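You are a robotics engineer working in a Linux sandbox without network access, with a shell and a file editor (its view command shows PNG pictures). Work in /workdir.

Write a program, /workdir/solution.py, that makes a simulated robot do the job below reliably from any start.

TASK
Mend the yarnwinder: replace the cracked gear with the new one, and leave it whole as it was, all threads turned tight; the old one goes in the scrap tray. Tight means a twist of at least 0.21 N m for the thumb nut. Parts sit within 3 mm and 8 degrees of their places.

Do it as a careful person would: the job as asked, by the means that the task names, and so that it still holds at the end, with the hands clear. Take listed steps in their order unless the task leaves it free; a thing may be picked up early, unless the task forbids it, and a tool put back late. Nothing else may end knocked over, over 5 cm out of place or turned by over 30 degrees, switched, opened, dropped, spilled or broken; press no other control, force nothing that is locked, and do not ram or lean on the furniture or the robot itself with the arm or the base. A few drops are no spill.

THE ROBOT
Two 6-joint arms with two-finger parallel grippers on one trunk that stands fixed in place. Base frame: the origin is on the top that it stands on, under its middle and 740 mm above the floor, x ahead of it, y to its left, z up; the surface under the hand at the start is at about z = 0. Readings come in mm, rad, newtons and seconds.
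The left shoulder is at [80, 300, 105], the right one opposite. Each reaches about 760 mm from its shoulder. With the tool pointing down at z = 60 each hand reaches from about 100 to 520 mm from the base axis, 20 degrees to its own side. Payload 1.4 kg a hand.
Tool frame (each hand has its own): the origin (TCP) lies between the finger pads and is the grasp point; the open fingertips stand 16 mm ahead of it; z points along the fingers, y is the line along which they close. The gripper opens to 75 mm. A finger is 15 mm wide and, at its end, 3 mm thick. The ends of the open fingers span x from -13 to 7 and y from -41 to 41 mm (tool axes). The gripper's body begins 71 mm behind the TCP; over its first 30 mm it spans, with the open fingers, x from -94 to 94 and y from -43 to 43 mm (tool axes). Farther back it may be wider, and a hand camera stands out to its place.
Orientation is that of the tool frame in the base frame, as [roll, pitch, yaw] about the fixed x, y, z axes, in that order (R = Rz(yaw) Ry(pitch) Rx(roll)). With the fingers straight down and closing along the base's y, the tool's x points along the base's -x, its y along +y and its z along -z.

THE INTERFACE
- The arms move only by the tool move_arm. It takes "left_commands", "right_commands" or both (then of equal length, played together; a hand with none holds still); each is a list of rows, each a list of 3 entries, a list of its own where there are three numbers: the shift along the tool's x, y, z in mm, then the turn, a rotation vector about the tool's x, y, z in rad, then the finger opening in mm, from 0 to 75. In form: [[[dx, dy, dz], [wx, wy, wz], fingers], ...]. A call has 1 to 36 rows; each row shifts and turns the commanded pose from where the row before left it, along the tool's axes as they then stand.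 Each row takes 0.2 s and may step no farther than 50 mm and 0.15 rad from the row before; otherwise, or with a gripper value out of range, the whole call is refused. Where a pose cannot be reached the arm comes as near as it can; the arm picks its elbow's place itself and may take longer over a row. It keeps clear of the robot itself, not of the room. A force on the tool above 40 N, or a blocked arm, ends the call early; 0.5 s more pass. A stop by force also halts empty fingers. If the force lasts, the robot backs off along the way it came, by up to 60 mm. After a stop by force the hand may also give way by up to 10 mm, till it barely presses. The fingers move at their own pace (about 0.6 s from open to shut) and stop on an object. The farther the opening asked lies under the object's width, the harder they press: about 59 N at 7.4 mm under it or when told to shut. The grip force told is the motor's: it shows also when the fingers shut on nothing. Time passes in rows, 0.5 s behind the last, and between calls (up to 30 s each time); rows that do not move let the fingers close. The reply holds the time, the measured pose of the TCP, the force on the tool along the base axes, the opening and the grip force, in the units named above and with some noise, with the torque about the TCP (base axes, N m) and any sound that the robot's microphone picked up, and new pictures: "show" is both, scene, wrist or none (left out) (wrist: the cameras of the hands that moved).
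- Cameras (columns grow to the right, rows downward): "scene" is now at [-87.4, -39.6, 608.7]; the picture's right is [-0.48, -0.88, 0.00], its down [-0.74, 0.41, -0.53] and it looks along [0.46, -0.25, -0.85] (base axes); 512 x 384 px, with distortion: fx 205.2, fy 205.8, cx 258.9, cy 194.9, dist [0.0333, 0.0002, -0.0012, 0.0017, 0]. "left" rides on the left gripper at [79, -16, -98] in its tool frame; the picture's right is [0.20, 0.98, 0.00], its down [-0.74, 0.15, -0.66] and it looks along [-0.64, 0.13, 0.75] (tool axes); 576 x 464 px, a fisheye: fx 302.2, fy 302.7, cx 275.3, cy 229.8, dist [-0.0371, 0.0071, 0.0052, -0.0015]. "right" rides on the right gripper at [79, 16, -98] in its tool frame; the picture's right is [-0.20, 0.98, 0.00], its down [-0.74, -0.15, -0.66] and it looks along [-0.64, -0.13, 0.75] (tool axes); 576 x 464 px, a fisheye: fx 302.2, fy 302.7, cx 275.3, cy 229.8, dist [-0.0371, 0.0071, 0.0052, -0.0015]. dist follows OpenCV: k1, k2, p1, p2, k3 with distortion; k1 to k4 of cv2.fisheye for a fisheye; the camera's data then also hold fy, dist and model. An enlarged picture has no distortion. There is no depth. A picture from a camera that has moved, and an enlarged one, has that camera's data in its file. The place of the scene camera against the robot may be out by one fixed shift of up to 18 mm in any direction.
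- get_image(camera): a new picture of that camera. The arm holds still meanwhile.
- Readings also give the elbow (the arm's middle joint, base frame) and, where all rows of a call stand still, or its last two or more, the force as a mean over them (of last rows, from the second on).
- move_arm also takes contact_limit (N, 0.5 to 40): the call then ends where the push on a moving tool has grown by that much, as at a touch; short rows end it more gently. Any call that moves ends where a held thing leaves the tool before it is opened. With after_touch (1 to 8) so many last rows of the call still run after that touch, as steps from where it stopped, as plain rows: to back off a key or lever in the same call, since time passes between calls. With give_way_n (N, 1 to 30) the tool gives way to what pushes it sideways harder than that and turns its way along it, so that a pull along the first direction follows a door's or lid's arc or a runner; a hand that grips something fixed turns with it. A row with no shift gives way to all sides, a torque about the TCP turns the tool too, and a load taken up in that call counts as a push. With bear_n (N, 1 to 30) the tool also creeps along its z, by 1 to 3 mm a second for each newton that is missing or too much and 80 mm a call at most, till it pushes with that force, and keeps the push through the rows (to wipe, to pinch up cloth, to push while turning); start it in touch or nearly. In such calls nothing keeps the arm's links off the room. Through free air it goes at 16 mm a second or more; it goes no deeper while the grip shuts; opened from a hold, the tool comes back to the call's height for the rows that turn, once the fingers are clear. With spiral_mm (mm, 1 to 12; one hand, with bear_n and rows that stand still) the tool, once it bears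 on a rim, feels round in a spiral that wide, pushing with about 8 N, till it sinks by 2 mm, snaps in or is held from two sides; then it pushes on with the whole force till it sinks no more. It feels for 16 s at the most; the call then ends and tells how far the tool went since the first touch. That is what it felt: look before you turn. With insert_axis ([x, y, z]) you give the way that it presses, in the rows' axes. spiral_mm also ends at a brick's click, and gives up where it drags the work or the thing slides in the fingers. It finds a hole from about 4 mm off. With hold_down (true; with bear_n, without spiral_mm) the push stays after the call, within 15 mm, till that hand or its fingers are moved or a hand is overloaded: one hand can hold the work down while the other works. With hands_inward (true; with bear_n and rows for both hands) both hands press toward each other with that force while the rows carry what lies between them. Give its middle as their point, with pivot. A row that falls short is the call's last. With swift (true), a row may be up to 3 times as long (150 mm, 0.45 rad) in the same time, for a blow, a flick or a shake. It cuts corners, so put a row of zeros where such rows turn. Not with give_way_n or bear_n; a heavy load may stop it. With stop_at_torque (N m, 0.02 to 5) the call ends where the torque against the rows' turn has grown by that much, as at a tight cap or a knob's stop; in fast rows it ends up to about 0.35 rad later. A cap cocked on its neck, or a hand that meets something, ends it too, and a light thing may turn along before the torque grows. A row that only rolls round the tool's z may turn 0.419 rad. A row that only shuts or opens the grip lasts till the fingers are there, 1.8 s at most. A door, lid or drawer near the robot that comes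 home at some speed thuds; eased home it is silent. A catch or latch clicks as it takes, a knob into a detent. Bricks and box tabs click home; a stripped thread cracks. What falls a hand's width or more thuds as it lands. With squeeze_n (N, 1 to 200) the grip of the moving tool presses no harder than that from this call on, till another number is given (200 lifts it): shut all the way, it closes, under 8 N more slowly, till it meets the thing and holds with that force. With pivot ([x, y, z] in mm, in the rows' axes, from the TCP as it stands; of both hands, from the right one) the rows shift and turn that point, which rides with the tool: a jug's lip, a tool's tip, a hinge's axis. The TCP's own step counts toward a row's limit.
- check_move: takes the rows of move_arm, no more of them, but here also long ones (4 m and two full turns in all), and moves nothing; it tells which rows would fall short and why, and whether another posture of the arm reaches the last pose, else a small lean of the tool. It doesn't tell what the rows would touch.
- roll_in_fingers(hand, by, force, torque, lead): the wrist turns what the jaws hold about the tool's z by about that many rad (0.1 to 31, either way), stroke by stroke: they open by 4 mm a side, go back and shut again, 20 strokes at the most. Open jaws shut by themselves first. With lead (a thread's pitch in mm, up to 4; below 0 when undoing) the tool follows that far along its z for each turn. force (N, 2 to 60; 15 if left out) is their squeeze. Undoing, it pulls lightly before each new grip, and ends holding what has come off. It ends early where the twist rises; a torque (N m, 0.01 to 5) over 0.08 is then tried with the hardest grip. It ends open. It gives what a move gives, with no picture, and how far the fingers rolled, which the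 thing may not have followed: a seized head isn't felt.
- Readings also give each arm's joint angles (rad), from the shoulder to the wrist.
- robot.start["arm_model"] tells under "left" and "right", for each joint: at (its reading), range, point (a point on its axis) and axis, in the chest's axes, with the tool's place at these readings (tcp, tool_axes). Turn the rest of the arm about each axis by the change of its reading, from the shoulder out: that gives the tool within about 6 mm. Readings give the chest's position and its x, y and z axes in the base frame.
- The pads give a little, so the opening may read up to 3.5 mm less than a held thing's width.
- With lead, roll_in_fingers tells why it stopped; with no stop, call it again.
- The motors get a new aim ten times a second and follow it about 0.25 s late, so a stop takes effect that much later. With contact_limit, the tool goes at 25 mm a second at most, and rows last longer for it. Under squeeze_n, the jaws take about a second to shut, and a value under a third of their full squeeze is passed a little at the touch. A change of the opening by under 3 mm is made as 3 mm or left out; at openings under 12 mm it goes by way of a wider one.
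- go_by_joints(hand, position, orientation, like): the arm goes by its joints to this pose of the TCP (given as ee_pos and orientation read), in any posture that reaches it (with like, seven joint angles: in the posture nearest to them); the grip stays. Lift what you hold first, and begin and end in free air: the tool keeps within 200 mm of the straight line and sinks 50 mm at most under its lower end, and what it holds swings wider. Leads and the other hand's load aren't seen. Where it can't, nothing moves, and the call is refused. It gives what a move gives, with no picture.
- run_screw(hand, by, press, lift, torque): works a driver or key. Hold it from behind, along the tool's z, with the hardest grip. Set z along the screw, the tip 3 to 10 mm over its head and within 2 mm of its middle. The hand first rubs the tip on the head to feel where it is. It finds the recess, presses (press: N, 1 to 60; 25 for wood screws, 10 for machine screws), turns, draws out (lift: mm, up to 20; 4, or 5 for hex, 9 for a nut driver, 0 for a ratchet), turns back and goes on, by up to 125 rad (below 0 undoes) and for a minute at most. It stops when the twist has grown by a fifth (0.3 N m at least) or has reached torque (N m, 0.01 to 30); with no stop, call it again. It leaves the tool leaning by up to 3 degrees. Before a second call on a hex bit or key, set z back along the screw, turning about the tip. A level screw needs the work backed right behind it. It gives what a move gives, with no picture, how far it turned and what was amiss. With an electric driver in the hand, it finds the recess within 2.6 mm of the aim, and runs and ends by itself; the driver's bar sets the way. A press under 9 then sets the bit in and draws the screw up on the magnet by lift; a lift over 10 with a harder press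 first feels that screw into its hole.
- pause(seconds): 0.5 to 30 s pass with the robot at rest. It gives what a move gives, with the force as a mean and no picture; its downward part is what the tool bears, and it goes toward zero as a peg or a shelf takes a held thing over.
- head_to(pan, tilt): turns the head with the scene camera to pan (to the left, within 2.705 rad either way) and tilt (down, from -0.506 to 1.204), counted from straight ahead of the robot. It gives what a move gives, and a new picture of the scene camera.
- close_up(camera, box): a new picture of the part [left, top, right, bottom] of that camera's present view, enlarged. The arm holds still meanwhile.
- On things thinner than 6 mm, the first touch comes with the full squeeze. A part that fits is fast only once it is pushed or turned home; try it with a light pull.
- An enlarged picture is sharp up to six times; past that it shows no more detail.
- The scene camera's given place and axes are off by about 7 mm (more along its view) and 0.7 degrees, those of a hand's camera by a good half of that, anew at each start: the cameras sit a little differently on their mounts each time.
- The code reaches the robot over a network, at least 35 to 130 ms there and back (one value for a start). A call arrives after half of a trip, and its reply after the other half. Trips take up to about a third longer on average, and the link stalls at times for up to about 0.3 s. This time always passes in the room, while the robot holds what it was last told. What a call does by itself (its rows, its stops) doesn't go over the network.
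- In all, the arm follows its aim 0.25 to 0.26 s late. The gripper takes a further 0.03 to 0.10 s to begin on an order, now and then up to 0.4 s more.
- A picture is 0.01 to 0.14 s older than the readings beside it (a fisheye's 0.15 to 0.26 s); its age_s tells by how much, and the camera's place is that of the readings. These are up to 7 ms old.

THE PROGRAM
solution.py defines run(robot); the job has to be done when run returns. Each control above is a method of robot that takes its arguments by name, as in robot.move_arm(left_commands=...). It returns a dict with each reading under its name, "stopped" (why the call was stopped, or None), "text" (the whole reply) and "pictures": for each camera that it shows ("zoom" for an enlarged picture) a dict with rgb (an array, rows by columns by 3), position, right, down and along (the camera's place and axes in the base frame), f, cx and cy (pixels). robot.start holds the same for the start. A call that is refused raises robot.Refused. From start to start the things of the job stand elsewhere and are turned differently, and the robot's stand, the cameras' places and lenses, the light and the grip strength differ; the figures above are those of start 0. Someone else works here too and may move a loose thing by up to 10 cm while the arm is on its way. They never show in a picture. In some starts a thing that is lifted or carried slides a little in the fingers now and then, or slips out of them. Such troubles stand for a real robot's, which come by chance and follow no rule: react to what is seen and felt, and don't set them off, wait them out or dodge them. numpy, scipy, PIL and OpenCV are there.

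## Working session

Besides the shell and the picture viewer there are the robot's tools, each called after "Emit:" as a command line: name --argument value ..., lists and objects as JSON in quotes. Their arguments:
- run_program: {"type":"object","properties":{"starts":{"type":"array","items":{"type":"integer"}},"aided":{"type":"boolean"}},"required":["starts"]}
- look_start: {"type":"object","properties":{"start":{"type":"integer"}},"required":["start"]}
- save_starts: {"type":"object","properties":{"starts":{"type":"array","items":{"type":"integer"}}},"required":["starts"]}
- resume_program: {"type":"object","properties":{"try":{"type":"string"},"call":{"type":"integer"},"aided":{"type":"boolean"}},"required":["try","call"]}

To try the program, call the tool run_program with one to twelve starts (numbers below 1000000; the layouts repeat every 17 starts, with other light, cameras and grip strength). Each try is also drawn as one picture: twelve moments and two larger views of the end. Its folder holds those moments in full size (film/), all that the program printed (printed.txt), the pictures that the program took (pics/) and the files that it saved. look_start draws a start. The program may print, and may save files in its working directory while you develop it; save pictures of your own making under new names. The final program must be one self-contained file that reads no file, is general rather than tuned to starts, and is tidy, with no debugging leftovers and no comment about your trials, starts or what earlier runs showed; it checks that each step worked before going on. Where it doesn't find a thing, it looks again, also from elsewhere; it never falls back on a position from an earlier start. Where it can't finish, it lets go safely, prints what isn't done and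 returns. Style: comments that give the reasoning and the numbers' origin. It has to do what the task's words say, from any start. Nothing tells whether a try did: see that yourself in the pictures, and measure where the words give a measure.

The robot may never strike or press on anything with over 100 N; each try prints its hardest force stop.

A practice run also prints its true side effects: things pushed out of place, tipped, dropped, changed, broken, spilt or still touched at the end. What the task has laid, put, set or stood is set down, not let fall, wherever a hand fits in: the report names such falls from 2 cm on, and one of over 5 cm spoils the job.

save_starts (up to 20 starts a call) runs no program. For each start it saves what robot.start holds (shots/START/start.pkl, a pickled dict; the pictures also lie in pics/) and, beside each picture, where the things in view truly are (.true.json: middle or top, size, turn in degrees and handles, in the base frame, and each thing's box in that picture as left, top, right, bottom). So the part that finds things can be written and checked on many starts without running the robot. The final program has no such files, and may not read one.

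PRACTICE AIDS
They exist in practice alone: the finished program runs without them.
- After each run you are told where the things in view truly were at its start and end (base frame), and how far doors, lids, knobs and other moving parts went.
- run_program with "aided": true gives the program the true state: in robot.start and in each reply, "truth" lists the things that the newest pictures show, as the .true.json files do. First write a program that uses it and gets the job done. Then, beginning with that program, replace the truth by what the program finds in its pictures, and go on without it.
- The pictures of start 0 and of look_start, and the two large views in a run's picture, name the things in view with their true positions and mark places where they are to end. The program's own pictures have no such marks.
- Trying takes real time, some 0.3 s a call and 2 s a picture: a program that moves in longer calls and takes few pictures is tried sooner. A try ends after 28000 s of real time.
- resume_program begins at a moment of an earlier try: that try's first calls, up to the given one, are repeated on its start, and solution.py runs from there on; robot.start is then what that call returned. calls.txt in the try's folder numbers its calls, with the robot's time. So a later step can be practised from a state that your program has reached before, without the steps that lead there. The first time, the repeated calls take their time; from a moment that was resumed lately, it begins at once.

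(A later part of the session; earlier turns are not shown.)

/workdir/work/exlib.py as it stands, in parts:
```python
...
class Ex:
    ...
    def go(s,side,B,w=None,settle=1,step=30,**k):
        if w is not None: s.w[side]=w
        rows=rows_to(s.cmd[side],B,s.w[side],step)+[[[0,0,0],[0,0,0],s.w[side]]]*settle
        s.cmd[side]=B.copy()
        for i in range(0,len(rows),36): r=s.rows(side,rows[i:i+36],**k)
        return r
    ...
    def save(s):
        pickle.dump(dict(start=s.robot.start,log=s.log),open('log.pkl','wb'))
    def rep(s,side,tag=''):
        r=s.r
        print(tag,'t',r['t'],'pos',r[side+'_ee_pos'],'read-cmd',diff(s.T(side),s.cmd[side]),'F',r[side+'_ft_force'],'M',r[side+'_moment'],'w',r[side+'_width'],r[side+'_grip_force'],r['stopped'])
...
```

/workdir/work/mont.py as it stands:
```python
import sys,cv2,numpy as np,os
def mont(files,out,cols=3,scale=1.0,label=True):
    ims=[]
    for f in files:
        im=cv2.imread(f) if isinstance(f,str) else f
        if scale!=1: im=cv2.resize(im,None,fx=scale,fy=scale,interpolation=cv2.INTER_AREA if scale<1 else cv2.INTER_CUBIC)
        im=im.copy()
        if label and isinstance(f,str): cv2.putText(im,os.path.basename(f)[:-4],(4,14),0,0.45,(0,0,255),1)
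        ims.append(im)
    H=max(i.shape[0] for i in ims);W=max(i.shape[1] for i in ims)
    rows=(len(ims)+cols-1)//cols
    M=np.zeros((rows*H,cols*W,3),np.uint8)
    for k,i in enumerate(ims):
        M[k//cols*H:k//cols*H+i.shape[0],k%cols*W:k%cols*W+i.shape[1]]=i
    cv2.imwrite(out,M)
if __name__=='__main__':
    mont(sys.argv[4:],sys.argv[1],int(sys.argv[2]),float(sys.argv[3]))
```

```bash
mkdir -p /workdir/src; cd /workdir; cat > src/a_geom.py <<'EOF'
import cv2
import numpy as np
from scipy.ndimage import gaussian_filter1d
from scipy.spatial import ConvexHull
from scipy.spatial.transform import Rotation

# Lengths are in mm, angles in rad; a pose is a 4 x 4 matrix.
DEG = np.pi / 180
UP = np.array([0.0, 0.0, 1.0])


def pose(p=(0, 0, 0), turn=(0, 0, 0)):
    """The pose at p, turned by a rotation vector."""
    T = np.eye(4)
    T[:3, :3] = cv2.Rodrigues(np.array(turn, float))[0]
    T[:3, 3] = p
    return T


def upright(x=0.0, y=0.0, z=0.0, yaw=0.0):
    return pose((x, y, z), (0, 0, yaw))


def inv(T):
    U = np.eye(4)
    U[:3, :3] = T[:3, :3].T
    U[:3, 3] = -T[:3, :3].T @ T[:3, 3]
    return U


def carry(T, points):
    return np.asarray(points, float) @ T[:3, :3].T + T[:3, 3]


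def rotvec(R):
    return Rotation.from_matrix(R[:3, :3]).as_rotvec()


def nudged(T, step):
    """T shifted by step[:3] and turned about its own origin by step[3:], both in the outer frame."""
    U = pose(T[:3, 3] + step[:3], step[3:6])
    U[:3, :3] = U[:3, :3] @ T[:3, :3]
    return U


def gap(A, B):
    """The step that nudges B into A."""
    return np.r_[A[:3, 3] - B[:3, 3], rotvec(A[:3, :3] @ B[:3, :3].T)]


def unit(v):
    return v / np.maximum(np.linalg.norm(v, axis=-1, keepdims=True), 1e-9)


def wrap(angle, period=2 * np.pi):
    return (angle + period / 2) % period - period / 2


def yaw_of(T):
    return np.arctan2(T[1, 0] - T[0, 1], T[0, 0] + T[1, 1])


def tilt_of(T):
    return np.arccos(np.clip(T[2, 2], -1, 1))


class Picture:
    """A picture with its lens, and the camera's pose as the robot reads it."""

    def __init__(self, data):
        self.rgb = np.asarray(data["rgb"], np.float32)
        self.size = np.array(self.rgb.shape[1::-1])
        self.f = np.array([data["f"], data.get("fy", data["f"])])
        self.centre = np.array([data["cx"], data["cy"]])
        self.model = data.get("model")
        self.dist = np.array(data.get("dist", np.zeros(5)), float)
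        u, _, v = np.linalg.svd(np.array([data["right"], data["down"], data["along"]], float).T)
        self.read = pose(data["position"])
        self.read[:3, :3] = u @ v

    def project(self, P):
        """Pixels of points in the camera's frame."""
        k = self.dist
        if self.model == "fisheye":
            r = np.maximum(np.hypot(P[..., 0], P[..., 1]), 1e-9)
            a = np.minimum(np.arctan2(r, P[..., 2]), 1.3)
            a2 = a * a
            xy = P[..., :2] * (a * (1 + a2 * (k[0] + a2 * (k[1] + a2 * (k[2] + a2 * k[3])))) / r)[..., None]
        else:
            xy = P[..., :2] / np.maximum(P[..., 2:], 1e-3)
            if self.model:
                x, y = xy[..., 0], xy[..., 1]
                r2 = x * x + y * y
                g = 1 + r2 * (k[0] + r2 * (k[1] + r2 * k[4]))
                xy = np.stack([x * g + 2 * k[2] * x * y + k[3] * (r2 + 2 * x * x),
                               y * g + k[2] * (r2 + 2 * y * y) + 2 * k[3] * x * y], -1)
        return xy * self.f + self.centre

    def rays(self, pixels):
        """Unit rays in the camera's frame."""
        xy = ((np.asarray(pixels, float) - self.centre) / self.f).reshape(-1, 1, 2)
        if self.model == "fisheye":
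            xy = cv2.fisheye.undistortPoints(xy, np.eye(3), self.dist)
        elif self.model:
            xy = cv2.undistortPoints(xy, np.eye(3), self.dist)
        return unit(np.c_[xy.reshape(-1, 2), np.ones(len(xy))])

    def shows(self, P, margin=4):
        """Which points lie in the picture; a fisheye's is black beyond 62 degrees."""
        px = self.project(P)
        inside = ((px > margin) & (px < self.size - 1 - margin)).all(-1)
        return inside & (unit(P)[..., 2] > np.cos(60 * DEG))

    def at(self, pixels, image=None):
        pixels = np.asarray(pixels, np.float32)
        flat = pixels.reshape(len(pixels), -1, 2)
        out = cv2.remap(self.rgb if image is None else image, flat, None, cv2.INTER_LINEAR,
                        borderMode=cv2.BORDER_REPLICATE)
        return out.reshape(pixels.shape[:-1] + (-1,))
EOF
cat > src/b_shape.py <<'EOF'


# ---------------------------------------------------------------- shapes

# Typical RGB of each material. Only their ratios are used, so light and colour cast drop out.
COLOURS = {
    "table": (160, 156, 140), "beech": (172, 138, 76), "walnut": (105, 68, 44), "steel": (135, 128, 115),
    "brass": (150, 105, 22), "red": (135, 36, 30), "knob": (170, 135, 78), "green": (66, 130, 70),
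    "blue": (38, 72, 112), "black": (52, 50, 46), "ochre": (135, 108, 36), "orange": (180, 72, 18),
    "slate": (98, 102, 98), "finger": (48, 46, 42),
}
MATERIALS = list(COLOURS)
# Log colour as two hue axes and brightness; shading changes brightness, so that counts less.
HUE_AXES = np.array([[0.707, -0.707, 0], [0.408, 0.408, -0.816], [0.2, 0.2, 0.2]])
DARK = 12.0  # added before the logarithm, to keep the grain of dark pixels down
TONES = np.log(np.array([COLOURS[m] for m in MATERIALS]) + DARK) @ HUE_AXES.T


def turned(profile, x=0.0, y=0.0, sides=32, phase=0.0):
    """Corners of a convex lathe shape with the profile [(radius, z), ...]."""
    a = phase + np.arange(sides) * 2 * np.pi / sides
    return np.vstack([np.c_[x + r * np.cos(a), y + r * np.sin(a), np.full(sides, z)] for r, z in profile])


def block(x0, x1, y0, y1, z0, z1, bevel=0.0):
    """Corners of a box with bevelled edges."""
    out = []
    for sx, sy, sz in np.ndindex(2, 2, 2):
        corner = np.array([(x0, x1)[sx], (y0, y1)[sy], (z0, z1)[sz]], float)
        inward = bevel * (1 - 2 * np.array([sx, sy, sz]))
        out += [corner + inward * keep for keep in 1 - np.eye(3)]
    return np.array(out)


def teeth(count, outline, z0, z1, bevel, phase=0.0):
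    """One convex piece a tooth; outline is [(radius, half width), ...] from root to tip."""
    tip = outline[-1][0]
    one = [(r, s * w, z) for r, w in outline for s in (1, -1)
           for z in (z0 + bevel * (r == tip), z1 - bevel * (r == tip))]
    return [carry(upright(yaw=phase + 2 * np.pi * i / count), one) for i in range(count)]


class Shape:
    """A rigid thing made of convex pieces, with sample points along its edges.

    pieces: [(corners, material, trust)]; trust weighs the piece's edges, 0 lets it only hide things.
    bores: [(x, y, z, radius)], rims of holes that open upward; they show as a change of shade.
    """

    def __init__(self, pieces, bores=(), spacing=2.0):
        self.planes, self.material, balls, rows = [], [], [], []
        for corners, material, trust in pieces:
            hull = ConvexHull(corners)
            self.planes.append(np.unique(hull.equations.round(5), axis=0))
            self.material.append(MATERIALS.index(material))
            middle = (corners.max(0) + corners.min(0)) / 2
            balls.append(np.r_[middle, np.linalg.norm(corners - middle, axis=1).max()])
            if trust:
                rows += self._edge_rows(hull, spacing, trust)
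        for x, y, z, radius in bores:
            for a in np.linspace(0, 2 * np.pi, int(2 * np.pi * radius / spacing) + 6, endpoint=False):
                c, s = np.cos(a), np.sin(a)
                rows.append([x + radius * c, y + radius * s, z, -s, c, 0, *UP, *UP, 1, 1])
        self.balls = np.array(balls)
        rows = np.array(rows).reshape(-1, 14)
        self.point, self.tangent, self.face_a, self.face_b = np.split(rows[:, :12], 4, axis=1)
        self.sharp, self.trust = rows[:, 12] > 0, rows[:, 13]
        self.corners = np.vstack([piece[0] for piece in pieces])

    @staticmethod
    def _edge_rows(hull, spacing, trust):
        rows, normal = [], hull.equations[:, :3]
        for i, (corners, neighbours) in enumerate(zip(hull.simplices, hull.neighbors)):
            for k, j in enumerate(neighbours):
                bend = normal[i] @ normal[j]
                if j < i or bend > 0.99999:
                    continue
                a, b = hull.points[np.delete(corners, k)]
                length = np.linalg.norm(b - a)
                n = max(1, round(length / spacing))
                weight = trust * min(1.0, length / n / spacing)
                rows += [[*(a + (b - a) * (m + 0.5) / n), *((b - a) / length), *normal[i], *normal[j],
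                          bend < 0.8, weight] for m in range(n)]
        return rows

    def cast(self, origin, rays):
        """Distance to the first piece along each ray (inf for none), and its material."""
        depth, material = np.full(len(rays), np.inf), np.zeros(len(rays), int)
        to = self.balls[:, :3] - origin
        near = (to * to).sum(1) - (rays @ to.T) ** 2 < self.balls[:, 3] ** 2
        for k in np.flatnonzero(near.any(0)):
            i, planes = np.flatnonzero(near[:, k]), self.planes[k]
            slope = rays[i] @ planes[:, :3].T
            t = -(planes[:, :3] @ origin + planes[:, 3]) / np.where(slope == 0, 1e-12, slope)
            enter, leave = np.where(slope < 0, t, -np.inf).max(1), np.where(slope < 0, np.inf, t).min(1)
            hit = (enter < leave) & (enter > 0) & (enter < depth[i])
            depth[i[hit]], material[i[hit]] = enter[hit], self.material[k]
        return depth, material


def cast(things, rays):
    """Casts rays from the camera at things, a list of (shape, pose in the camera's frame).

    Gives depth, material and the index of the thing hit; whatever is not modelled counts as table.
    """
    depth, material, owner = np.full(len(rays), np.inf), np.zeros(len(rays), int), np.full(len(rays), -1)
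    for k, (shape, T) in enumerate(things):
        d, m = shape.cast(inv(T)[:3, 3], rays @ T[:3, :3])
        closer = d < depth
        depth[closer], material[closer], owner[closer] = d[closer], m[closer], k
    return depth, material, owner


class Outline:
    """The edges that a picture should show of things[k], with the change of colour across each."""

    def __init__(self, picture, things, k, creases=True, most=700):
        shape, T = things[k]
        self.picture = picture
        sight = shape.point - inv(T)[:3, 3]
        a, b = (sight * shape.face_a).sum(1) < 0, (sight * shape.face_b).sum(1) < 0
        i = np.flatnonzero((a != b) | (a & b & shape.sharp & creases))
        i = i[picture.shows(carry(T, shape.point[i]))]
        thinning = max(1.0, len(i) / most)
        i = i[np.arange(0, len(i), thinning).astype(int)]
        P, tangent = carry(T, shape.point[i]), shape.tangent[i] @ T[:3, :3].T
        across = np.cross(unit(P), tangent)
        foreshortening = np.linalg.norm(across, axis=1)
        across = unit(across)
        # Rays 0.8 mm to either side of an edge tell what meets there.
        depth, material, _ = cast(things, unit(np.vstack([P, P - 0.8 * across, P + 0.8 * across])))
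        depth, material = depth.reshape(3, -1) - np.linalg.norm(P, axis=1), material.reshape(3, -1)
        change = TONES[material[2]] - TONES[material[1]]
        coloured = np.linalg.norm(change, axis=1) > 0.15
        seen = (depth[0] > -0.7) & (depth[1:].min(0) > -8) & (foreshortening > 0.3) & (coloured | creases)
        self.point, self.across = shape.point[i][seen], across[seen] @ T[:3, :3]
        self.change, self.coloured = unit(change[seen]), coloured[seen]
        self.weight = (thinning * shape.trust[i] * foreshortening * np.where(coloured, 1.0, 0.3))[seen]

    def pixels(self, T):
        """Each edge point's pixel, its unit normal there, and the pixels per mm across it."""
        px = self.picture.project(carry(T, self.point))
        step = self.picture.project(carry(T, self.point + 0.1 * self.across)) - px
        return px, unit(step), np.linalg.norm(step, axis=1) * 10

    def response(self, slope):
        """How well slopes of log colour (edge, ..., 3) agree with the expected edges."""
        slope = slope @ HUE_AXES.T
        shape = (-1,) + (1,) * (slope.ndim - 2)
        along = (slope * self.change.reshape(shape + (3,))).sum(-1)
        return np.where(self.coloured.reshape(shape), along, np.abs(slope[..., 2]))

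    def match(self, T, reach):
        """Searches reach pixels to both sides of each edge; keeps where the best edge lies."""
        px, normal, self.scale = self.pixels(T)
        s = np.arange(-int(reach) - 3, int(reach) + 4)
        line = px[:, None] + s[:, None] * normal[:, None]
        side = normal[:, None, ::-1] * (1, -1)
        profile = sum(self.picture.at(line + k * side) for k in (-1, 0, 1)) / 3
        slope = gaussian_filter1d(profile, 0.9, axis=1, order=1, mode="nearest")
        r = self.response(slope / (gaussian_filter1d(profile, 4, axis=1, mode="nearest") + DARK))
        peak = (r[:, 1:-1] >= r[:, :-2]) & (r[:, 1:-1] > r[:, 2:]) & (np.abs(s[1:-1]) <= reach + 0.5)
        j = 1 + (peak * np.maximum(r[:, 1:-1], 0) * np.exp(-0.5 * (s[1:-1] / (0.7 * reach)) ** 2)).argmax(1)
        n = np.arange(len(j))
        low, top, high = r[n, j - 1], r[n, j], r[n, j + 1]
        self.found = peak[n, j - 1] & (top > np.where(self.coloured, 0.025, 0.012))
        shift = s[j] + np.clip(0.5 * (low - high) / np.minimum(low - 2 * top + high, -1e-9), -1, 1)
        self.normal, self.target = normal, px + shift[:, None] * normal

    def misfit(self, T):
        """Distance in pixels from each edge point to the edge that match found for it."""
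        return ((self.picture.project(carry(T, self.point)) - self.target) * self.normal).sum(1)
EOF
cat > work/vis.py <<'EOF'
import sys,pickle,json,glob
sys.path.insert(0,'/workdir/work')
for _f in sorted(glob.glob('/workdir/src/[a-c]_*.py')): exec(compile(open(_f).read(),_f,'exec'))
from mont import mont
np.set_printoptions(precision=2,suppress=True,linewidth=170)
def loadpic(f):
    f=f[:-4] if f.endswith('.png') else f
    j=json.load(open(f+'.json'));j['rgb']=cv2.imread(f+'.png')[:,:,::-1];return Picture(j)
def draw(pic,things,scale=1.5,creases=True,which=None,crop=None):
    im=cv2.resize(pic.rgb[:,:,::-1].astype(np.uint8),None,fx=scale,fy=scale,interpolation=cv2.INTER_CUBIC)
    for k in (range(len(things)) if which is None else which):
        o=Outline(pic,things,k,creases,most=5000)
        if len(o.point)==0: continue
        px=(o.pixels(things[k][1])[0]+0.5)*scale-0.5
        for p,c in zip(px,o.coloured):
            cv2.circle(im,(int(p[0]*16),int(p[1]*16)),12,(255,0,255) if c else (255,255,0),-1,cv2.LINE_AA,4)
    if crop is not None: im=im[int(crop[1]*scale):int(crop[3]*scale),int(crop[0]*scale):int(crop[2]*scale)]
    return im
EOF
cat > work/model0.py <<'EOF'
from vis import *
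D=dict(px=50,py=150,pz=18,pb=1.2,sx=38,sy=136,sr=4.0,post=9,stud=4,studz=86,bx=21,by=143,bz0=56,bz1=67,bb=0.5,
  nr=14.6,nz0=67,nz1=82,cr=40,cz0=70,cz1=74,cr0=19,cr1=15,cz=155,capr=11,capz=100,hr=15,hz0=70,hz1=84,kw=8,kl=48,kz=77,kx=38,kr=8.5,kt=113,
  groot=32.5,gtip=38.5,gz0=21,gz1=29,gph=0,dz0=31,dz1=39,droot=26.5,dtip=32.5,dph=0,wx=40,wy=-85,wz=145)
def build(d):
    g=type('G',(),d)
    base=Shape([(block(-g.px,g.px,-g.py,g.py,-2,g.pz,g.pb),'beech',1)]
      +[(turned([(g.sr,g.pz),(g.sr,g.pz+0.8),(g.sr*.6,g.pz+1.8)],a*g.sx,b*g.sy,16),'steel',1) for a in(1,-1) for b in(1,-1)]
      +[(turned([(g.post,g.pz),(g.post,56)],0,b*125),'steel',0) for b in(1,-1)]
      +[(turned([(g.stud,56),(g.stud,g.studz-2),(g.stud-1.2,g.studz)],0,b*125,16),'steel',0.3) for b in(1,-1)]
      +[(turned([(1.5,g.pz),(1.5,g.wz)],g.wx,g.wy,8),'steel',0.01)])
    bar=Shape([(block(-g.bx,g.bx,-g.by,g.by,g.bz0,g.bz1,g.bb),'walnut',1)])
    nut=Shape([(turned([(g.nr-.8,g.nz0),(g.nr,g.nz0+.8),(g.nr,g.nz1-.8),(g.nr-.8,g.nz1)]),'brass',1)])
    cone=Shape([(turned([(g.cr,g.cz0),(g.cr,g.cz1)],sides=48),'green',1),(turned([(g.cr0,g.cz1),(g.cr1,g.cz-2),(g.cr1-2,g.cz)]),'green',1)])
    cap=Shape([(turned([(g.capr,85),(g.capr,g.capz-3),(g.capr-3,g.capz)]),'black',1)])
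    crank=Shape([(turned([(g.hr,g.hz0),(g.hr,g.hz1)]),'red',1),(block(-g.kl,0,-g.kw,g.kw,g.hz0,g.kz,.6),'red',1),(turned([(g.kr,g.kz),(g.kr,g.kt-4),(g.kr-3,g.kt)],-g.kx,0,24),'knob',1)])
    gear=Shape([(turned([(g.groot,g.gz0),(g.groot,g.gz1)],sides=48),'ochre',1),(turned([(10,g.gz1),(10,70)]),'ochre',1)]+[(t,'ochre',1) for t in teeth(24,[(g.groot-.5,2.5),(g.gtip-2.5,1.7),(g.gtip,.6)],g.gz0,g.gz1,1.5,g.gph)])
    dbl=Shape([(turned([(g.droot,g.dz0),(g.droot,g.dz1)],sides=48),'blue',1),(turned([(10,g.dz1),(10,55)]),'blue',1)]+[(t,'blue',1) for t in teeth(20,[(g.droot-.5,2.5),(g.dtip-2.5,1.7),(g.dtip,.6)],g.dz0,g.dz1,1.5,g.dph)])
    pin=Shape([(turned([(12,20),(12,56)]),'black',0.01)])
    return [(base,upright()),(bar,upright()),(nut,upright(0,125)),(nut,upright(0,-125)),(cone,upright(0,-45)),(cap,upright(0,52)),(crank,upright(0,52)),(gear,upright(0,52)),(dbl,upright()),(pin,upright(0,-45))]
def fitcam(pic,world,C,reaches=(20,14,10,7,5,3,3),extra=(),use=None):
    for reach in reaches:
        things=[(s,inv(C)@T) for s,T in world]+list(extra)
        os_=[]
        for k in (use or range(len(world))):
            o=Outline(pic,things,k,False)
            if len(o.point): o.match(things[k][1],reach);os_.append((o,world[k][1]))
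        res=lambda C:np.concatenate([o.misfit(inv(C)@T) for o,T in os_])
        w0=np.concatenate([o.weight*o.found for o,T in os_])
        for it in range(3):
            r=res(C);J=np.array([(res(nudged(C,np.eye(6)[i]*h))-r)/h for i,h in enumerate([.01]*3+[1e-4]*3)]).T
            w=w0/(1+(r/(reach/3))**2)**2
            C=nudged(C,-np.linalg.solve(J.T@(J*w[:,None])+np.diag([1e-3]*3+[10]*3),J.T@(w*r)))
    r=res(C);wa=np.concatenate([o.weight for o,T in os_])
    return C,(w0*(abs(r)<1.5)).sum()/wa.sum()
if __name__=='__main__':
    import time
    t=time.time();world=build(D);print(time.time()-t)
    W=upright(320,20);ims=[]
    for f in ['003_start5/pics/008_zoom','005_start5/pics/015_left','005_start5/pics/029_left','005_start5/pics/054_right']:
        pic=loadpic('runs/'+f);C=inv(W)@pic.read
        ims.append(draw(pic,[(s,inv(C)@T) for s,T in world],1.3,False))
        t=time.time();C2,q=fitcam(pic,world,C);print(f,q,gap(C2,C)*[1,1,1,57.3,57.3,57.3],time.time()-t)
        ims.append(draw(pic,[(s,inv(C2)@T) for s,T in world],1.3,False))
    mont([i[:430] for i in ims],'work/a.png',2)
EOF
python3 work/model0.py
```

```text
0.11132621765136719
003_start5/pics/008_zoom 0.81970472988385 [-3.68 13.29  4.23 -0.11 -0.61  0.14] 0.15867400169372559
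005_start5/pics/015_left 0.31893360190265685 [17.56 -8.86  0.25  3.18  3.08  1.74] 0.16339445114135742
005_start5/pics/029_left 0.25375882458473564 [ 13.91 -11.56  -5.9    2.73   2.53   1.76] 0.15115880966186523
005_start5/pics/054_right 0.768712558788371 [ 7.07 -3.67 -3.76 -3.36 -1.24  1.53] 0.16164231300354004
```

View /workdir/work/a.png

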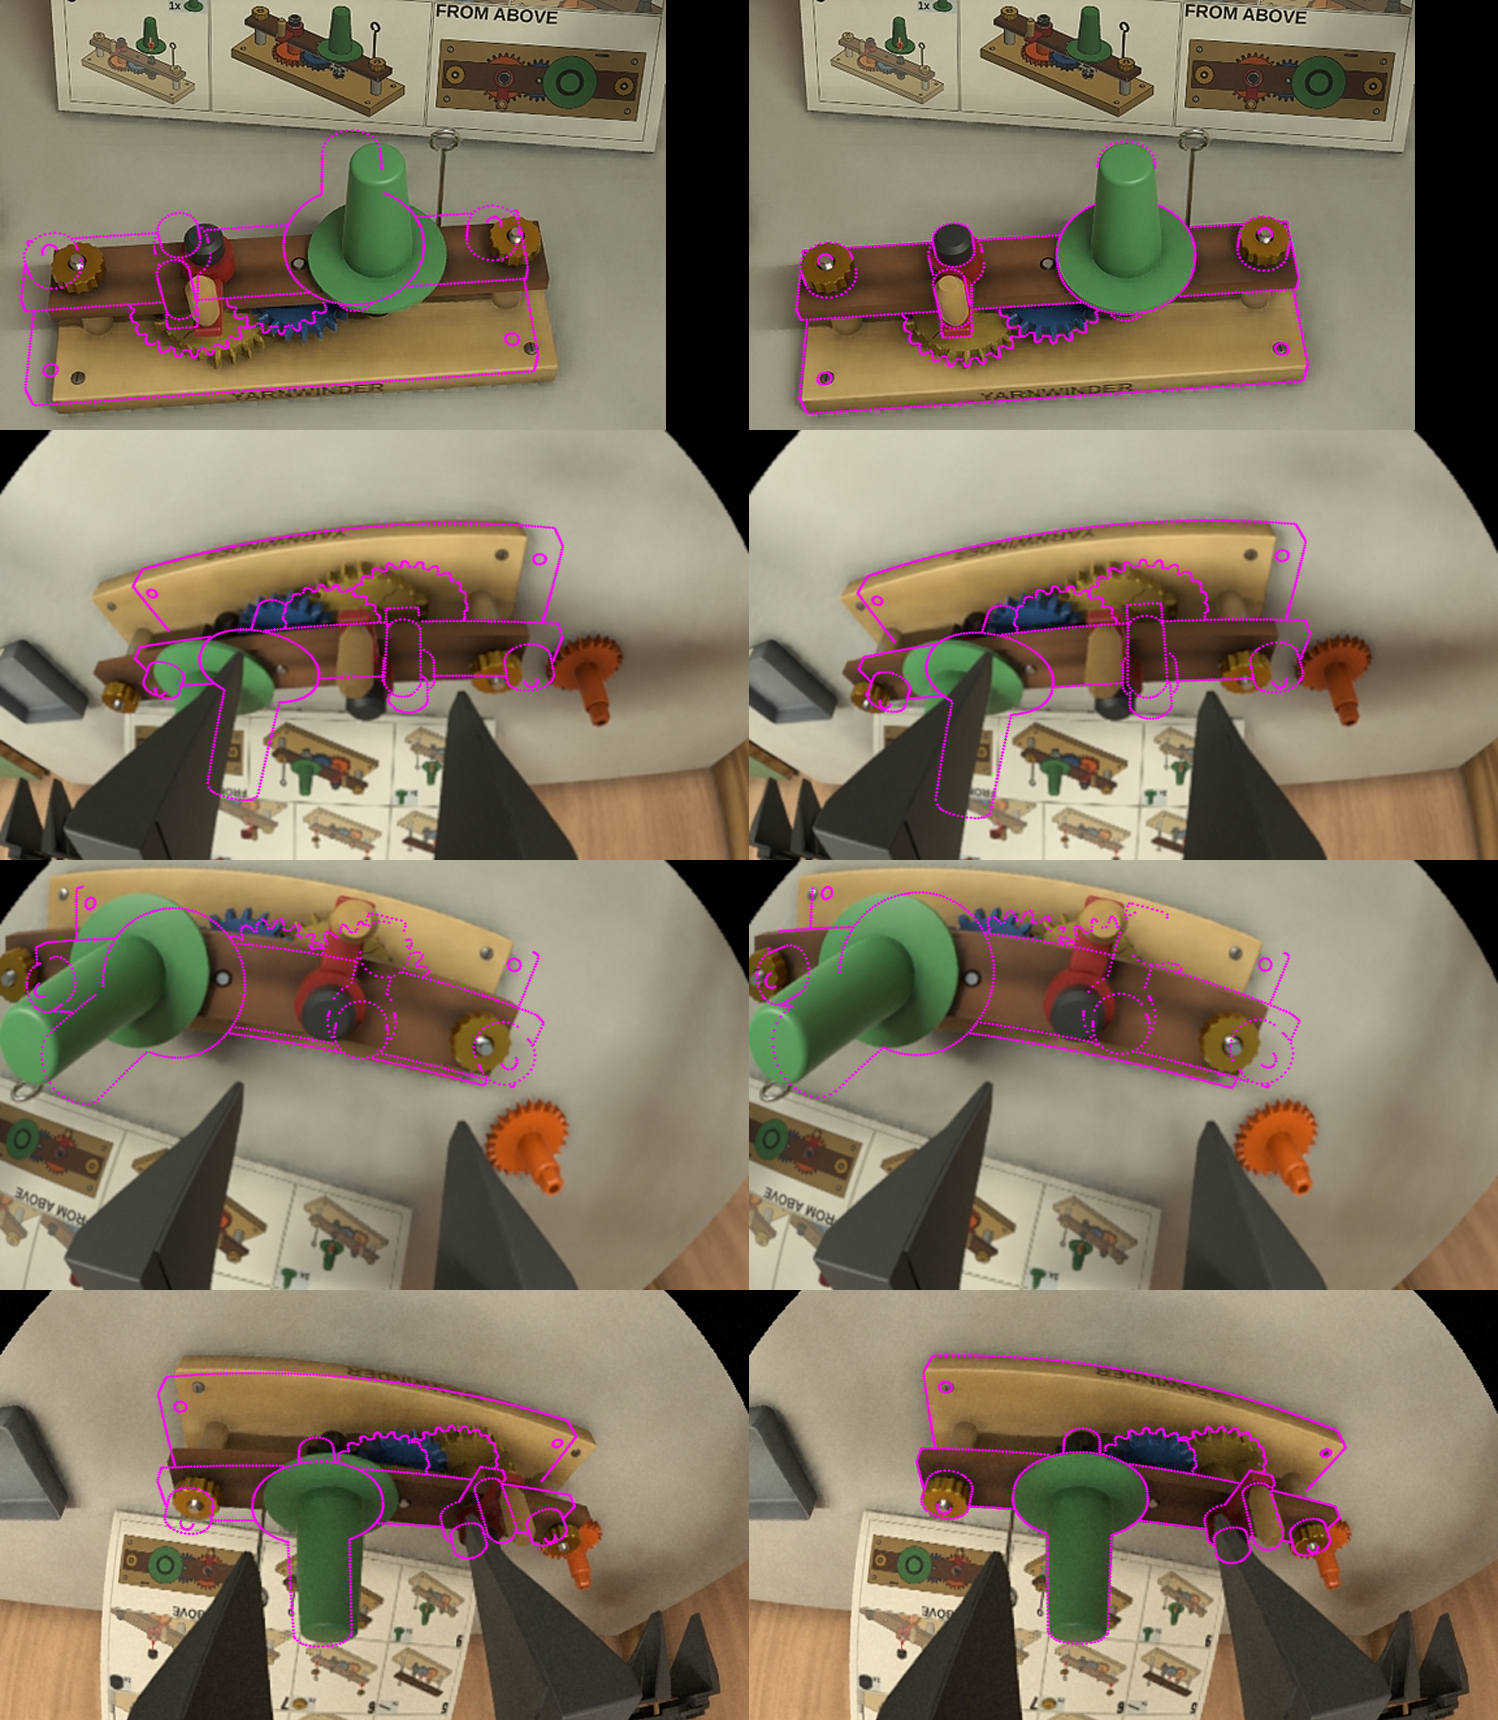

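```bash
cd /workdir; python3 - <<'EOF'
s=open('src/b_shape.py').read()
s=s.replace('''    def match(self, T, reach):''','''    def agreement(self, poses, blur):
        """For many poses of the thing at once: the mean edge strength under the outline."""
        normal = self.pixels(poses[len(poses) // 2])[1]
        P = np.einsum("kij,nj->nki", poses[:, :3, :3], self.point) + poses[:, :3, 3]
        px = self.picture.project(P)
        du, dv = (self.picture.at(px, image) for image in self.picture.slopes(blur))
        r = self.response(du * normal[:, None, :1] + dv * normal[:, None, 1:])
        return self.weight @ (np.tanh(r * blur / 0.12) * self.picture.shows(P))

    def match(self, T, reach):''')
open('src/b_shape.py','w').write(s)
s=open('src/a_geom.py').read()
s+='''
    def slopes(self, blur):
        """Slopes of the blurred log colour, along the rows and down the columns."""
        if blur not in self.blurred:
            image = cv2.GaussianBlur(np.log(self.rgb + DARK), (0, 0), blur)
            self.blurred[blur] = np.gradient(image, axis=1), np.gradient(image, axis=0)
        return self.blurred[blur]
'''
s=s.replace('''        self.read[:3, :3] = u @ v
''','''        self.read[:3, :3] = u @ v
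        self.blurred = {}
''')
open('src/a_geom.py','w').write(s)
EOF
cat > work/t1.py <<'EOF'
from model0 import *
import time
def coarse(pic,world,C,span=8):
    things=[(s,inv(C)@T) for s,T in world]
    g=np.arange(-span,span+.1,0.8)*DEG
    Q=np.array([pose(turn=(a,b,c)) for a in g for b in g for c in np.array([-3,0,3])*DEG])
    sc=0
    for k in range(len(world)):
        o=Outline(pic,things,k,False,most=60)
        if len(o.point): sc=sc+o.agreement(Q@things[k][1],3.0)
    return C@inv(Q[sc.argmax()])
if __name__=='__main__':
    world=build(D);W=upright(320,20)
    d=pickle.load(open('runs/005_start5/log.pkl','rb'));out=[]
    for l in d['log'][::2]:
        pic=Picture(l['pic']);C=inv(W)@pic.read;side=l['cam']
        t=time.time();C1=coarse(pic,world,C);t1=time.time()-t
        C2,q=fitcam(pic,world,C1)
        r=l['read'];T=pose(r[side+'_ee_pos']);T[:3,:3]=Rotation.from_euler('xyz',r[side+'_orientation']).as_matrix()
        X=inv(T)@pic.read;Tt=W@C2@inv(X)
        print(side,'%.2f'%q,'tcp err base',gap(Tt,T)*[1,1,1,57.3,57.3,57.3],'tool',gap(inv(T)@Tt,np.eye(4))*[1,1,1,57.3,57.3,57.3],np.array(r[side+'_joint angles'])[[0,1,3,4,5,6]])
        out.append(C2)
    pickle.dump(out,open('work/c005.pkl','wb'));print(t1,X)
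EOF
python3 work/t1.py
```

```text
left 0.74 tcp err base [ 6.56  6.65 -4.26  1.17  4.46  1.51] tool [-6.5   6.72  4.24 -1.15  4.46 -1.53] [0.22 0.19 1.56 1.39 1.57 0.21]
left 0.75 tcp err base [ 7.96  9.04 -4.27  2.47  3.52  1.64] tool [-4.48 11.18  4.28 -1.19  4.13 -1.65] [0.48 0.31 1.41 1.41 1.57 0.15]
left 0.68 tcp err base [ 9.   11.6  -4.74  2.41  3.31  1.56] tool [ 0.46 14.69  4.71  0.22  4.09 -1.57] [ 0.64  0.38  1.28  1.48  1.57 -0.05]Traceback (most recent call last):
  File "/workdir/work/t1.py", line 17, in <module>
    t=time.time();C1=coarse(pic,world,C);t1=time.time()-t
                     ~~~~~~^^^^^^^^^^^^^
  File "/workdir/work/t1.py", line 9, in coarse
    o=Outline(pic,things,k,False,most=60)
  File "/workdir/src/b_shape.py", line 125, in __init__
    i = i[np.arange(0, len(i), thinning).astype(int)]
        ~^^^^^^^^^^^^^^^^^^^^^^^^^^^^^^^^^^^^^^^^^^^^
IndexError: index 719 is out of bounds for axis 0 with size 719
```

```bash
cd /workdir; sed -i 's/np.arange(0, len(i), thinning)/np.arange(0, len(i) - 0.5, thinning)/' src/b_shape.py; python3 work/t1.py
```

```text
left 0.74 tcp err base [ 6.56  6.65 -4.26  1.17  4.46  1.51] tool [-6.5   6.72  4.24 -1.15  4.46 -1.53] [0.22 0.19 1.56 1.39 1.57 0.21]
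left 0.75 tcp err base [ 7.96  9.04 -4.27  2.47  3.52  1.64] tool [-4.48 11.18  4.28 -1.19  4.13 -1.65] [0.48 0.31 1.41 1.41 1.57 0.15]
left 0.68 tcp err base [ 9.   11.6  -4.74  2.41  3.31  1.56] tool [ 0.46 14.69  4.71  0.22  4.09 -1.57] [ 0.64  0.38  1.28  1.48  1.57 -0.05]
left 0.69 tcp err base [ 8.52 13.72 -7.53  2.75  2.07  1.83] tool [ 4.23 15.98  6.66 -1.18  3.36 -1.59] [0.76 0.01 1.67 1.22 1.58 0.05]
left 0.73 tcp err base [12.38 17.03 -8.1   3.13  1.77  1.73] tool [-1.71 20.25  9.79 -2.81  2.77 -0.61] [ 0.99 -0.09  1.81  1.06  1.82  0.58]
left 0.47 tcp err base [ 7.39  5.99 -2.77  4.34  3.43  1.71] tool [ 4.58  8.33  2.79  2.58  4.9  -1.7 ] [ 0.64  0.33  1.4   1.41  1.57 -0.75]
left 0.61 tcp err base [ 6.32 10.2  -4.6   2.42  4.02  1.49] tool [-6.25 10.25  4.58 -2.38  4.04 -1.5 ] [0.45 0.34 1.45 1.36 1.57 0.44]
left 0.60 tcp err base [ 3.65 10.29 -4.31  2.86  4.62  1.48] tool [-9.37  5.6   4.32 -5.14  1.77 -1.48] [0.39 0.26 1.56 1.33 1.57 1.07]
left 0.78 tcp err base [ 9.09 13.01 -4.76  2.74  3.18  1.75] tool [-9.16 12.98  4.71 -2.82  3.11 -1.74] [0.61 0.45 1.17 1.49 1.57 0.62]
left 0.62 tcp err base [ 9.38 12.42 -8.14  2.95  4.41  2.05] tool [ 2.64 15.51  7.81 -0.01  5.3  -2.08] [ 0.64  0.39  1.26  1.25  1.56 -0.05]
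left 0.66 tcp err base [ 5.67  5.75 -2.22  1.91  4.36  1.75] tool [-5.61  5.82  2.2  -1.87  4.37 -1.77] [0.22 0.19 1.55 1.4  1.57 0.21]
right 0.87 tcp err base [ 5.45 -1.08 -2.27 -2.85  1.83  2.7 ] tool [-5.45 -1.15  2.22  2.85  1.88 -2.67] [0.31 0.23 1.51 1.41 1.56 0.3 ]
right 0.72 tcp err base [ 6.81 -1.75 -2.21 -2.33  1.1   2.29] tool [-5.06 -4.88  2.23  1.47  2.12 -2.3 ] [0.57 0.32 1.39 1.42 1.57 0.06]
right 0.52 tcp err base [ 5.52 -0.4  -1.33 -2.89  0.79  2.45] tool [-1.58 -5.32  1.28  0.29  3.01 -2.42] [ 0.7   0.3   1.51  1.34  1.56 -0.51]
right 0.66 tcp err base [ 5.67 -3.18 -4.24 -2.86 -1.29  1.98] tool [-1.11 -6.13  4.64  2.42  0.9  -2.65] [0.83 0.04 1.63 1.22 1.6  0.12]
right 0.77 tcp err base [ 7.64 -4.   -2.78 -3.36 -1.24  1.53] tool [-4.06 -6.45  4.89  2.63  0.04 -2.87] [1.06 0.05 1.63 1.13 1.84 0.65]
right 0.72 tcp err base [ 5.6  -4.37 -4.39 -2.35 -0.83  2.4 ] tool [-5.57 -4.33  4.47  2.31 -0.84 -2.44] [0.65 0.03 1.73 1.37 1.58 0.66]
right 0.83 tcp err base [ 4.54 -3.36 -2.53 -2.32  0.19  2.46] tool [-4.53 -3.32  2.58  2.29  0.17 -2.49] [0.54 0.34 1.43 1.37 1.58 0.55]
right 0.92 tcp err base [ 4.03 -5.49 -4.12 -2.35  1.59  2.62] tool [-6.19 -2.76  4.17  2.82  0.2  -2.63] [0.5  0.28 1.51 1.36 1.58 1.01]
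right 0.87 tcp err base [ 5.65 -0.82 -2.7  -3.1   1.57  2.5 ] tool [-5.64 -0.74  2.74  3.09  1.52 -2.53] [0.31 0.23 1.52 1.4  1.58 0.32]
0.06127786636352539 [[ -0.2   -0.74  -0.64  78.17]
 [  0.98  -0.15  -0.13  16.69]
 [  0.    -0.66   0.75 -97.62]
 [  0.     0.     0.     1.  ]]
```

```bash
cd /workdir; cat work/exlib.py > solution.py; cat >> solution.py <<'EOF'
def run(robot):
    e=Ex(robot); d=np.radians
    e.go('left',pose([170,120,100],d(-50)),settle=3)
    e.go('left',pose([170,90,100],d(0)),settle=3)
    e.go('right',pose([200,-250,130],d(60),d(10)),settle=3)
    e.go('right',pose([150,-40,90],d(85),d(40)),settle=3);e.rep('right')
    for yaw in (0,-90):
      e.go('left',pose([170,90,100],d(yaw)),w=75,settle=5);e.rep('left')
      for w in (75,30,0):
        e.go('left',e.cmd['left'],w=w,settle=5);e.rep('left')
        e.pic('right');e.pic('right',[190,130,370,310])
        if yaw==0: e.pic('left');e.pic('left',[150,110,390,350])
    for w in (75,50,30,15,0):
        e.go('right',pose([200,-200,100],d(30),d(0)),w=w,settle=5);e.rep('right');e.pic('right');e.pic('right',[170,130,390,350])
    e.save()
EOF
```

```text
(no output)
```

Emit:
run_program --starts '[5]' --aided true

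```text
start 5: the program ran to its end; ended at 43 s after 45 calls; force stops 0; side effects: none; picture: runs/006_start5/film.png
truly, at the start (base frame, mm): new gear middle [411.0, 258.0, 32.0], turned 11.0 degrees; double gear middle [320.0, 20.0, 38.0], turned -90.0 degrees; bridge bar middle [320.0, 20.0, 62.0], turned -90.0 degrees; crank middle [303.0, 72.0, 91.0], turned -90.0 degrees; yarn cone middle [320.0, -25.0, 112.0], turned -90.0 degrees; thumb nut middle [320.0, 145.0, 74.0], turned -90.0 degrees; thumb nut middle [320.0, -105.0, 74.0], turned -90.0 degrees; axle cap middle [320.0, 72.0, 93.0], turned -90.0 degrees; cracked gear middle [320.0, 72.0, 52.0], turned -90.0 degrees; scrap top [360.0, -350.0, 4.0], turned -90.0 degrees; scrap tray middle [360.0, -350.0, 14.0], turned -90.0 degrees; leaflet middle [570.0, -36.0, 133.0], turned -100.0 degrees
truly, at the end (base frame, mm): new gear middle [411.0, 258.0, 32.0], turned 11.0 degrees; double gear middle [320.0, 20.0, 38.0], turned -90.0 degrees; cone pinion middle [320.0, -25.0, 52.0], turned -90.0 degrees; bridge bar middle [320.0, 20.0, 62.0], turned -90.0 degrees; crank middle [303.0, 72.0, 91.0], turned -90.0 degrees; yarn cone middle [320.0, -25.0, 112.0], turned -90.0 degrees; thumb nut middle [320.0, 145.0, 74.0], turned -90.0 degrees; thumb nut middle [320.0, -105.0, 74.0], turned -90.0 degrees; axle cap middle [320.0, 72.0, 93.0], turned -90.0 degrees; cracked gear middle [320.0, 72.0, 52.0], turned -90.0 degrees; scrap tray middle [360.0, -350.0, 14.0], turned -90.0 degrees; leaflet middle [570.0, -36.0, 133.0], turned -100.0 degrees
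 t 11.9 pos [152.5, -41.0, 90.2] read-cmd [ 2.5  -1.    0.2  -0.73 -0.41  0.02] F [1.3, -0.4, 2.0] M [-0.08, -0.09, 0.0] w 74.9 0.1 None
 t 13.8 pos [168.4, 90.5, 100.3] read-cmd [-1.6   0.5   0.3   0.21  0.51 -0.38] F [0.1, -0.3, 0.3] M [0.0, 0.04, -0.03] w 74.9 0.0 None
 t 15.6 pos [168.4, 90.6, 100.3] read-cmd [-1.6   0.6   0.3   0.21  0.51 -0.38] F [0.2, 0.0, 0.2] M [0.01, 0.04, -0.03] w 74.9 0.1 None
 t 18.4 pos [168.5, 90.4, 100.3] read-cmd [-1.5   0.4   0.3   0.21  0.51 -0.38] F [-0.5, 1.6, -0.6] M [-0.01, 0.06, -0.06] w 29.7 0.1 None
 t 21.0 pos [168.6, 90.2, 100.3] read-cmd [-1.4   0.2   0.3   0.21  0.4  -0.32] F [-0.9, 1.7, -0.5] M [0.0, 0.1, -0.02] w 0.0 45.6 None
 t 24.7 pos [169.1, 89.6, 99.8] read-cmd [-0.9  -0.4  -0.2   0.21  0.13 20.58] F [-1.3, 3.9, -1.1] M [0.02, 0.0, 0.05] w 74.9 0.1 None
 t 26.5 pos [169.2, 89.5, 99.9] read-cmd [-0.8  -0.5  -0.1   0.21  0.13 20.52] F [-0.4, 3.4, -1.0] M [-0.02, -0.02, 0.05] w 74.9 0.1 None
 t 29.0 pos [170.0, 89.7, 100.1] read-cmd [ 0.   -0.3   0.1   0.15  0.12 20.24] F [0.1, -0.1, 0.6] M [0.03, 0.01, 0.02] w 30.4 0.1 None
 t 31.4 pos [169.8, 89.7, 100.3] read-cmd [-0.2  -0.3   0.3   0.13  0.23 20.24] F [-0.1, 0.7, -0.6] M [0.0, 0.0, 0.02] w 0.0 41.5 None
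 t 32.5 pos [151.8, -41.0, 89.6] read-cmd [-48.2  159.   -10.4   34.24 -22.22  52.98] F [1.0, -0.7, 1.3] M [-0.09, -0.03, 0.03] w 74.9 0.1 None
 t 34.9 pos [152.1, -41.0, 89.6] read-cmd [-47.9  159.   -10.4   34.21 -22.25  52.87] F [-0.2, -1.5, 0.2] M [-0.06, -0.04, -0.01] w 50.2 0.0 None
 t 37.2 pos [152.3, -41.0, 89.7] read-cmd [-47.7  159.   -10.3   34.21 -22.25  52.87] F [-1.0, -0.8, -0.3] M [-0.05, -0.05, -0.03] w 30.0 0.0 None
 t 39.9 pos [151.6, -40.8, 89.8] read-cmd [-48.4  159.2  -10.2   34.24 -22.22  52.98] F [1.1, 0.0, 0.2] M [-0.03, -0.04, -0.03] w 14.9 0.1 None
 t 42.3 pos [151.9, -40.8, 89.8] read-cmd [-48.1  159.2  -10.2   34.24 -22.22  52.98] F [-1.3, -0.9, 0.5] M [-0.05, -0.01, 0.01] w 0.0 45.6 None
```

```bash
cd /workdir; ls runs/006*/pics/*.png | xargs -n1 basename | tr '\n' ' '; python3 work/mont.py work/a.png 4 0.66 $(ls runs/006*/pics/*.png | grep -v 000_ | head -18)
```

```text
000_left.png 000_right.png 000_scene.png 009_right.png 010_zoom.png 011_left.png 012_zoom.png 015_right.png 016_zoom.png 017_left.png 018_zoom.png 020_right.png 021_zoom.png 022_left.png 023_zoom.png 027_right.png 028_zoom.png 030_right.png 031_zoom.png 034_right.png 035_zoom.png 037_right.png 038_zoom.png 040_right.png 041_zoom.png 044_right.png 045_zoom.png 047_right.png 048_zoom.png 051_right.png 052_zoom.png 
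```

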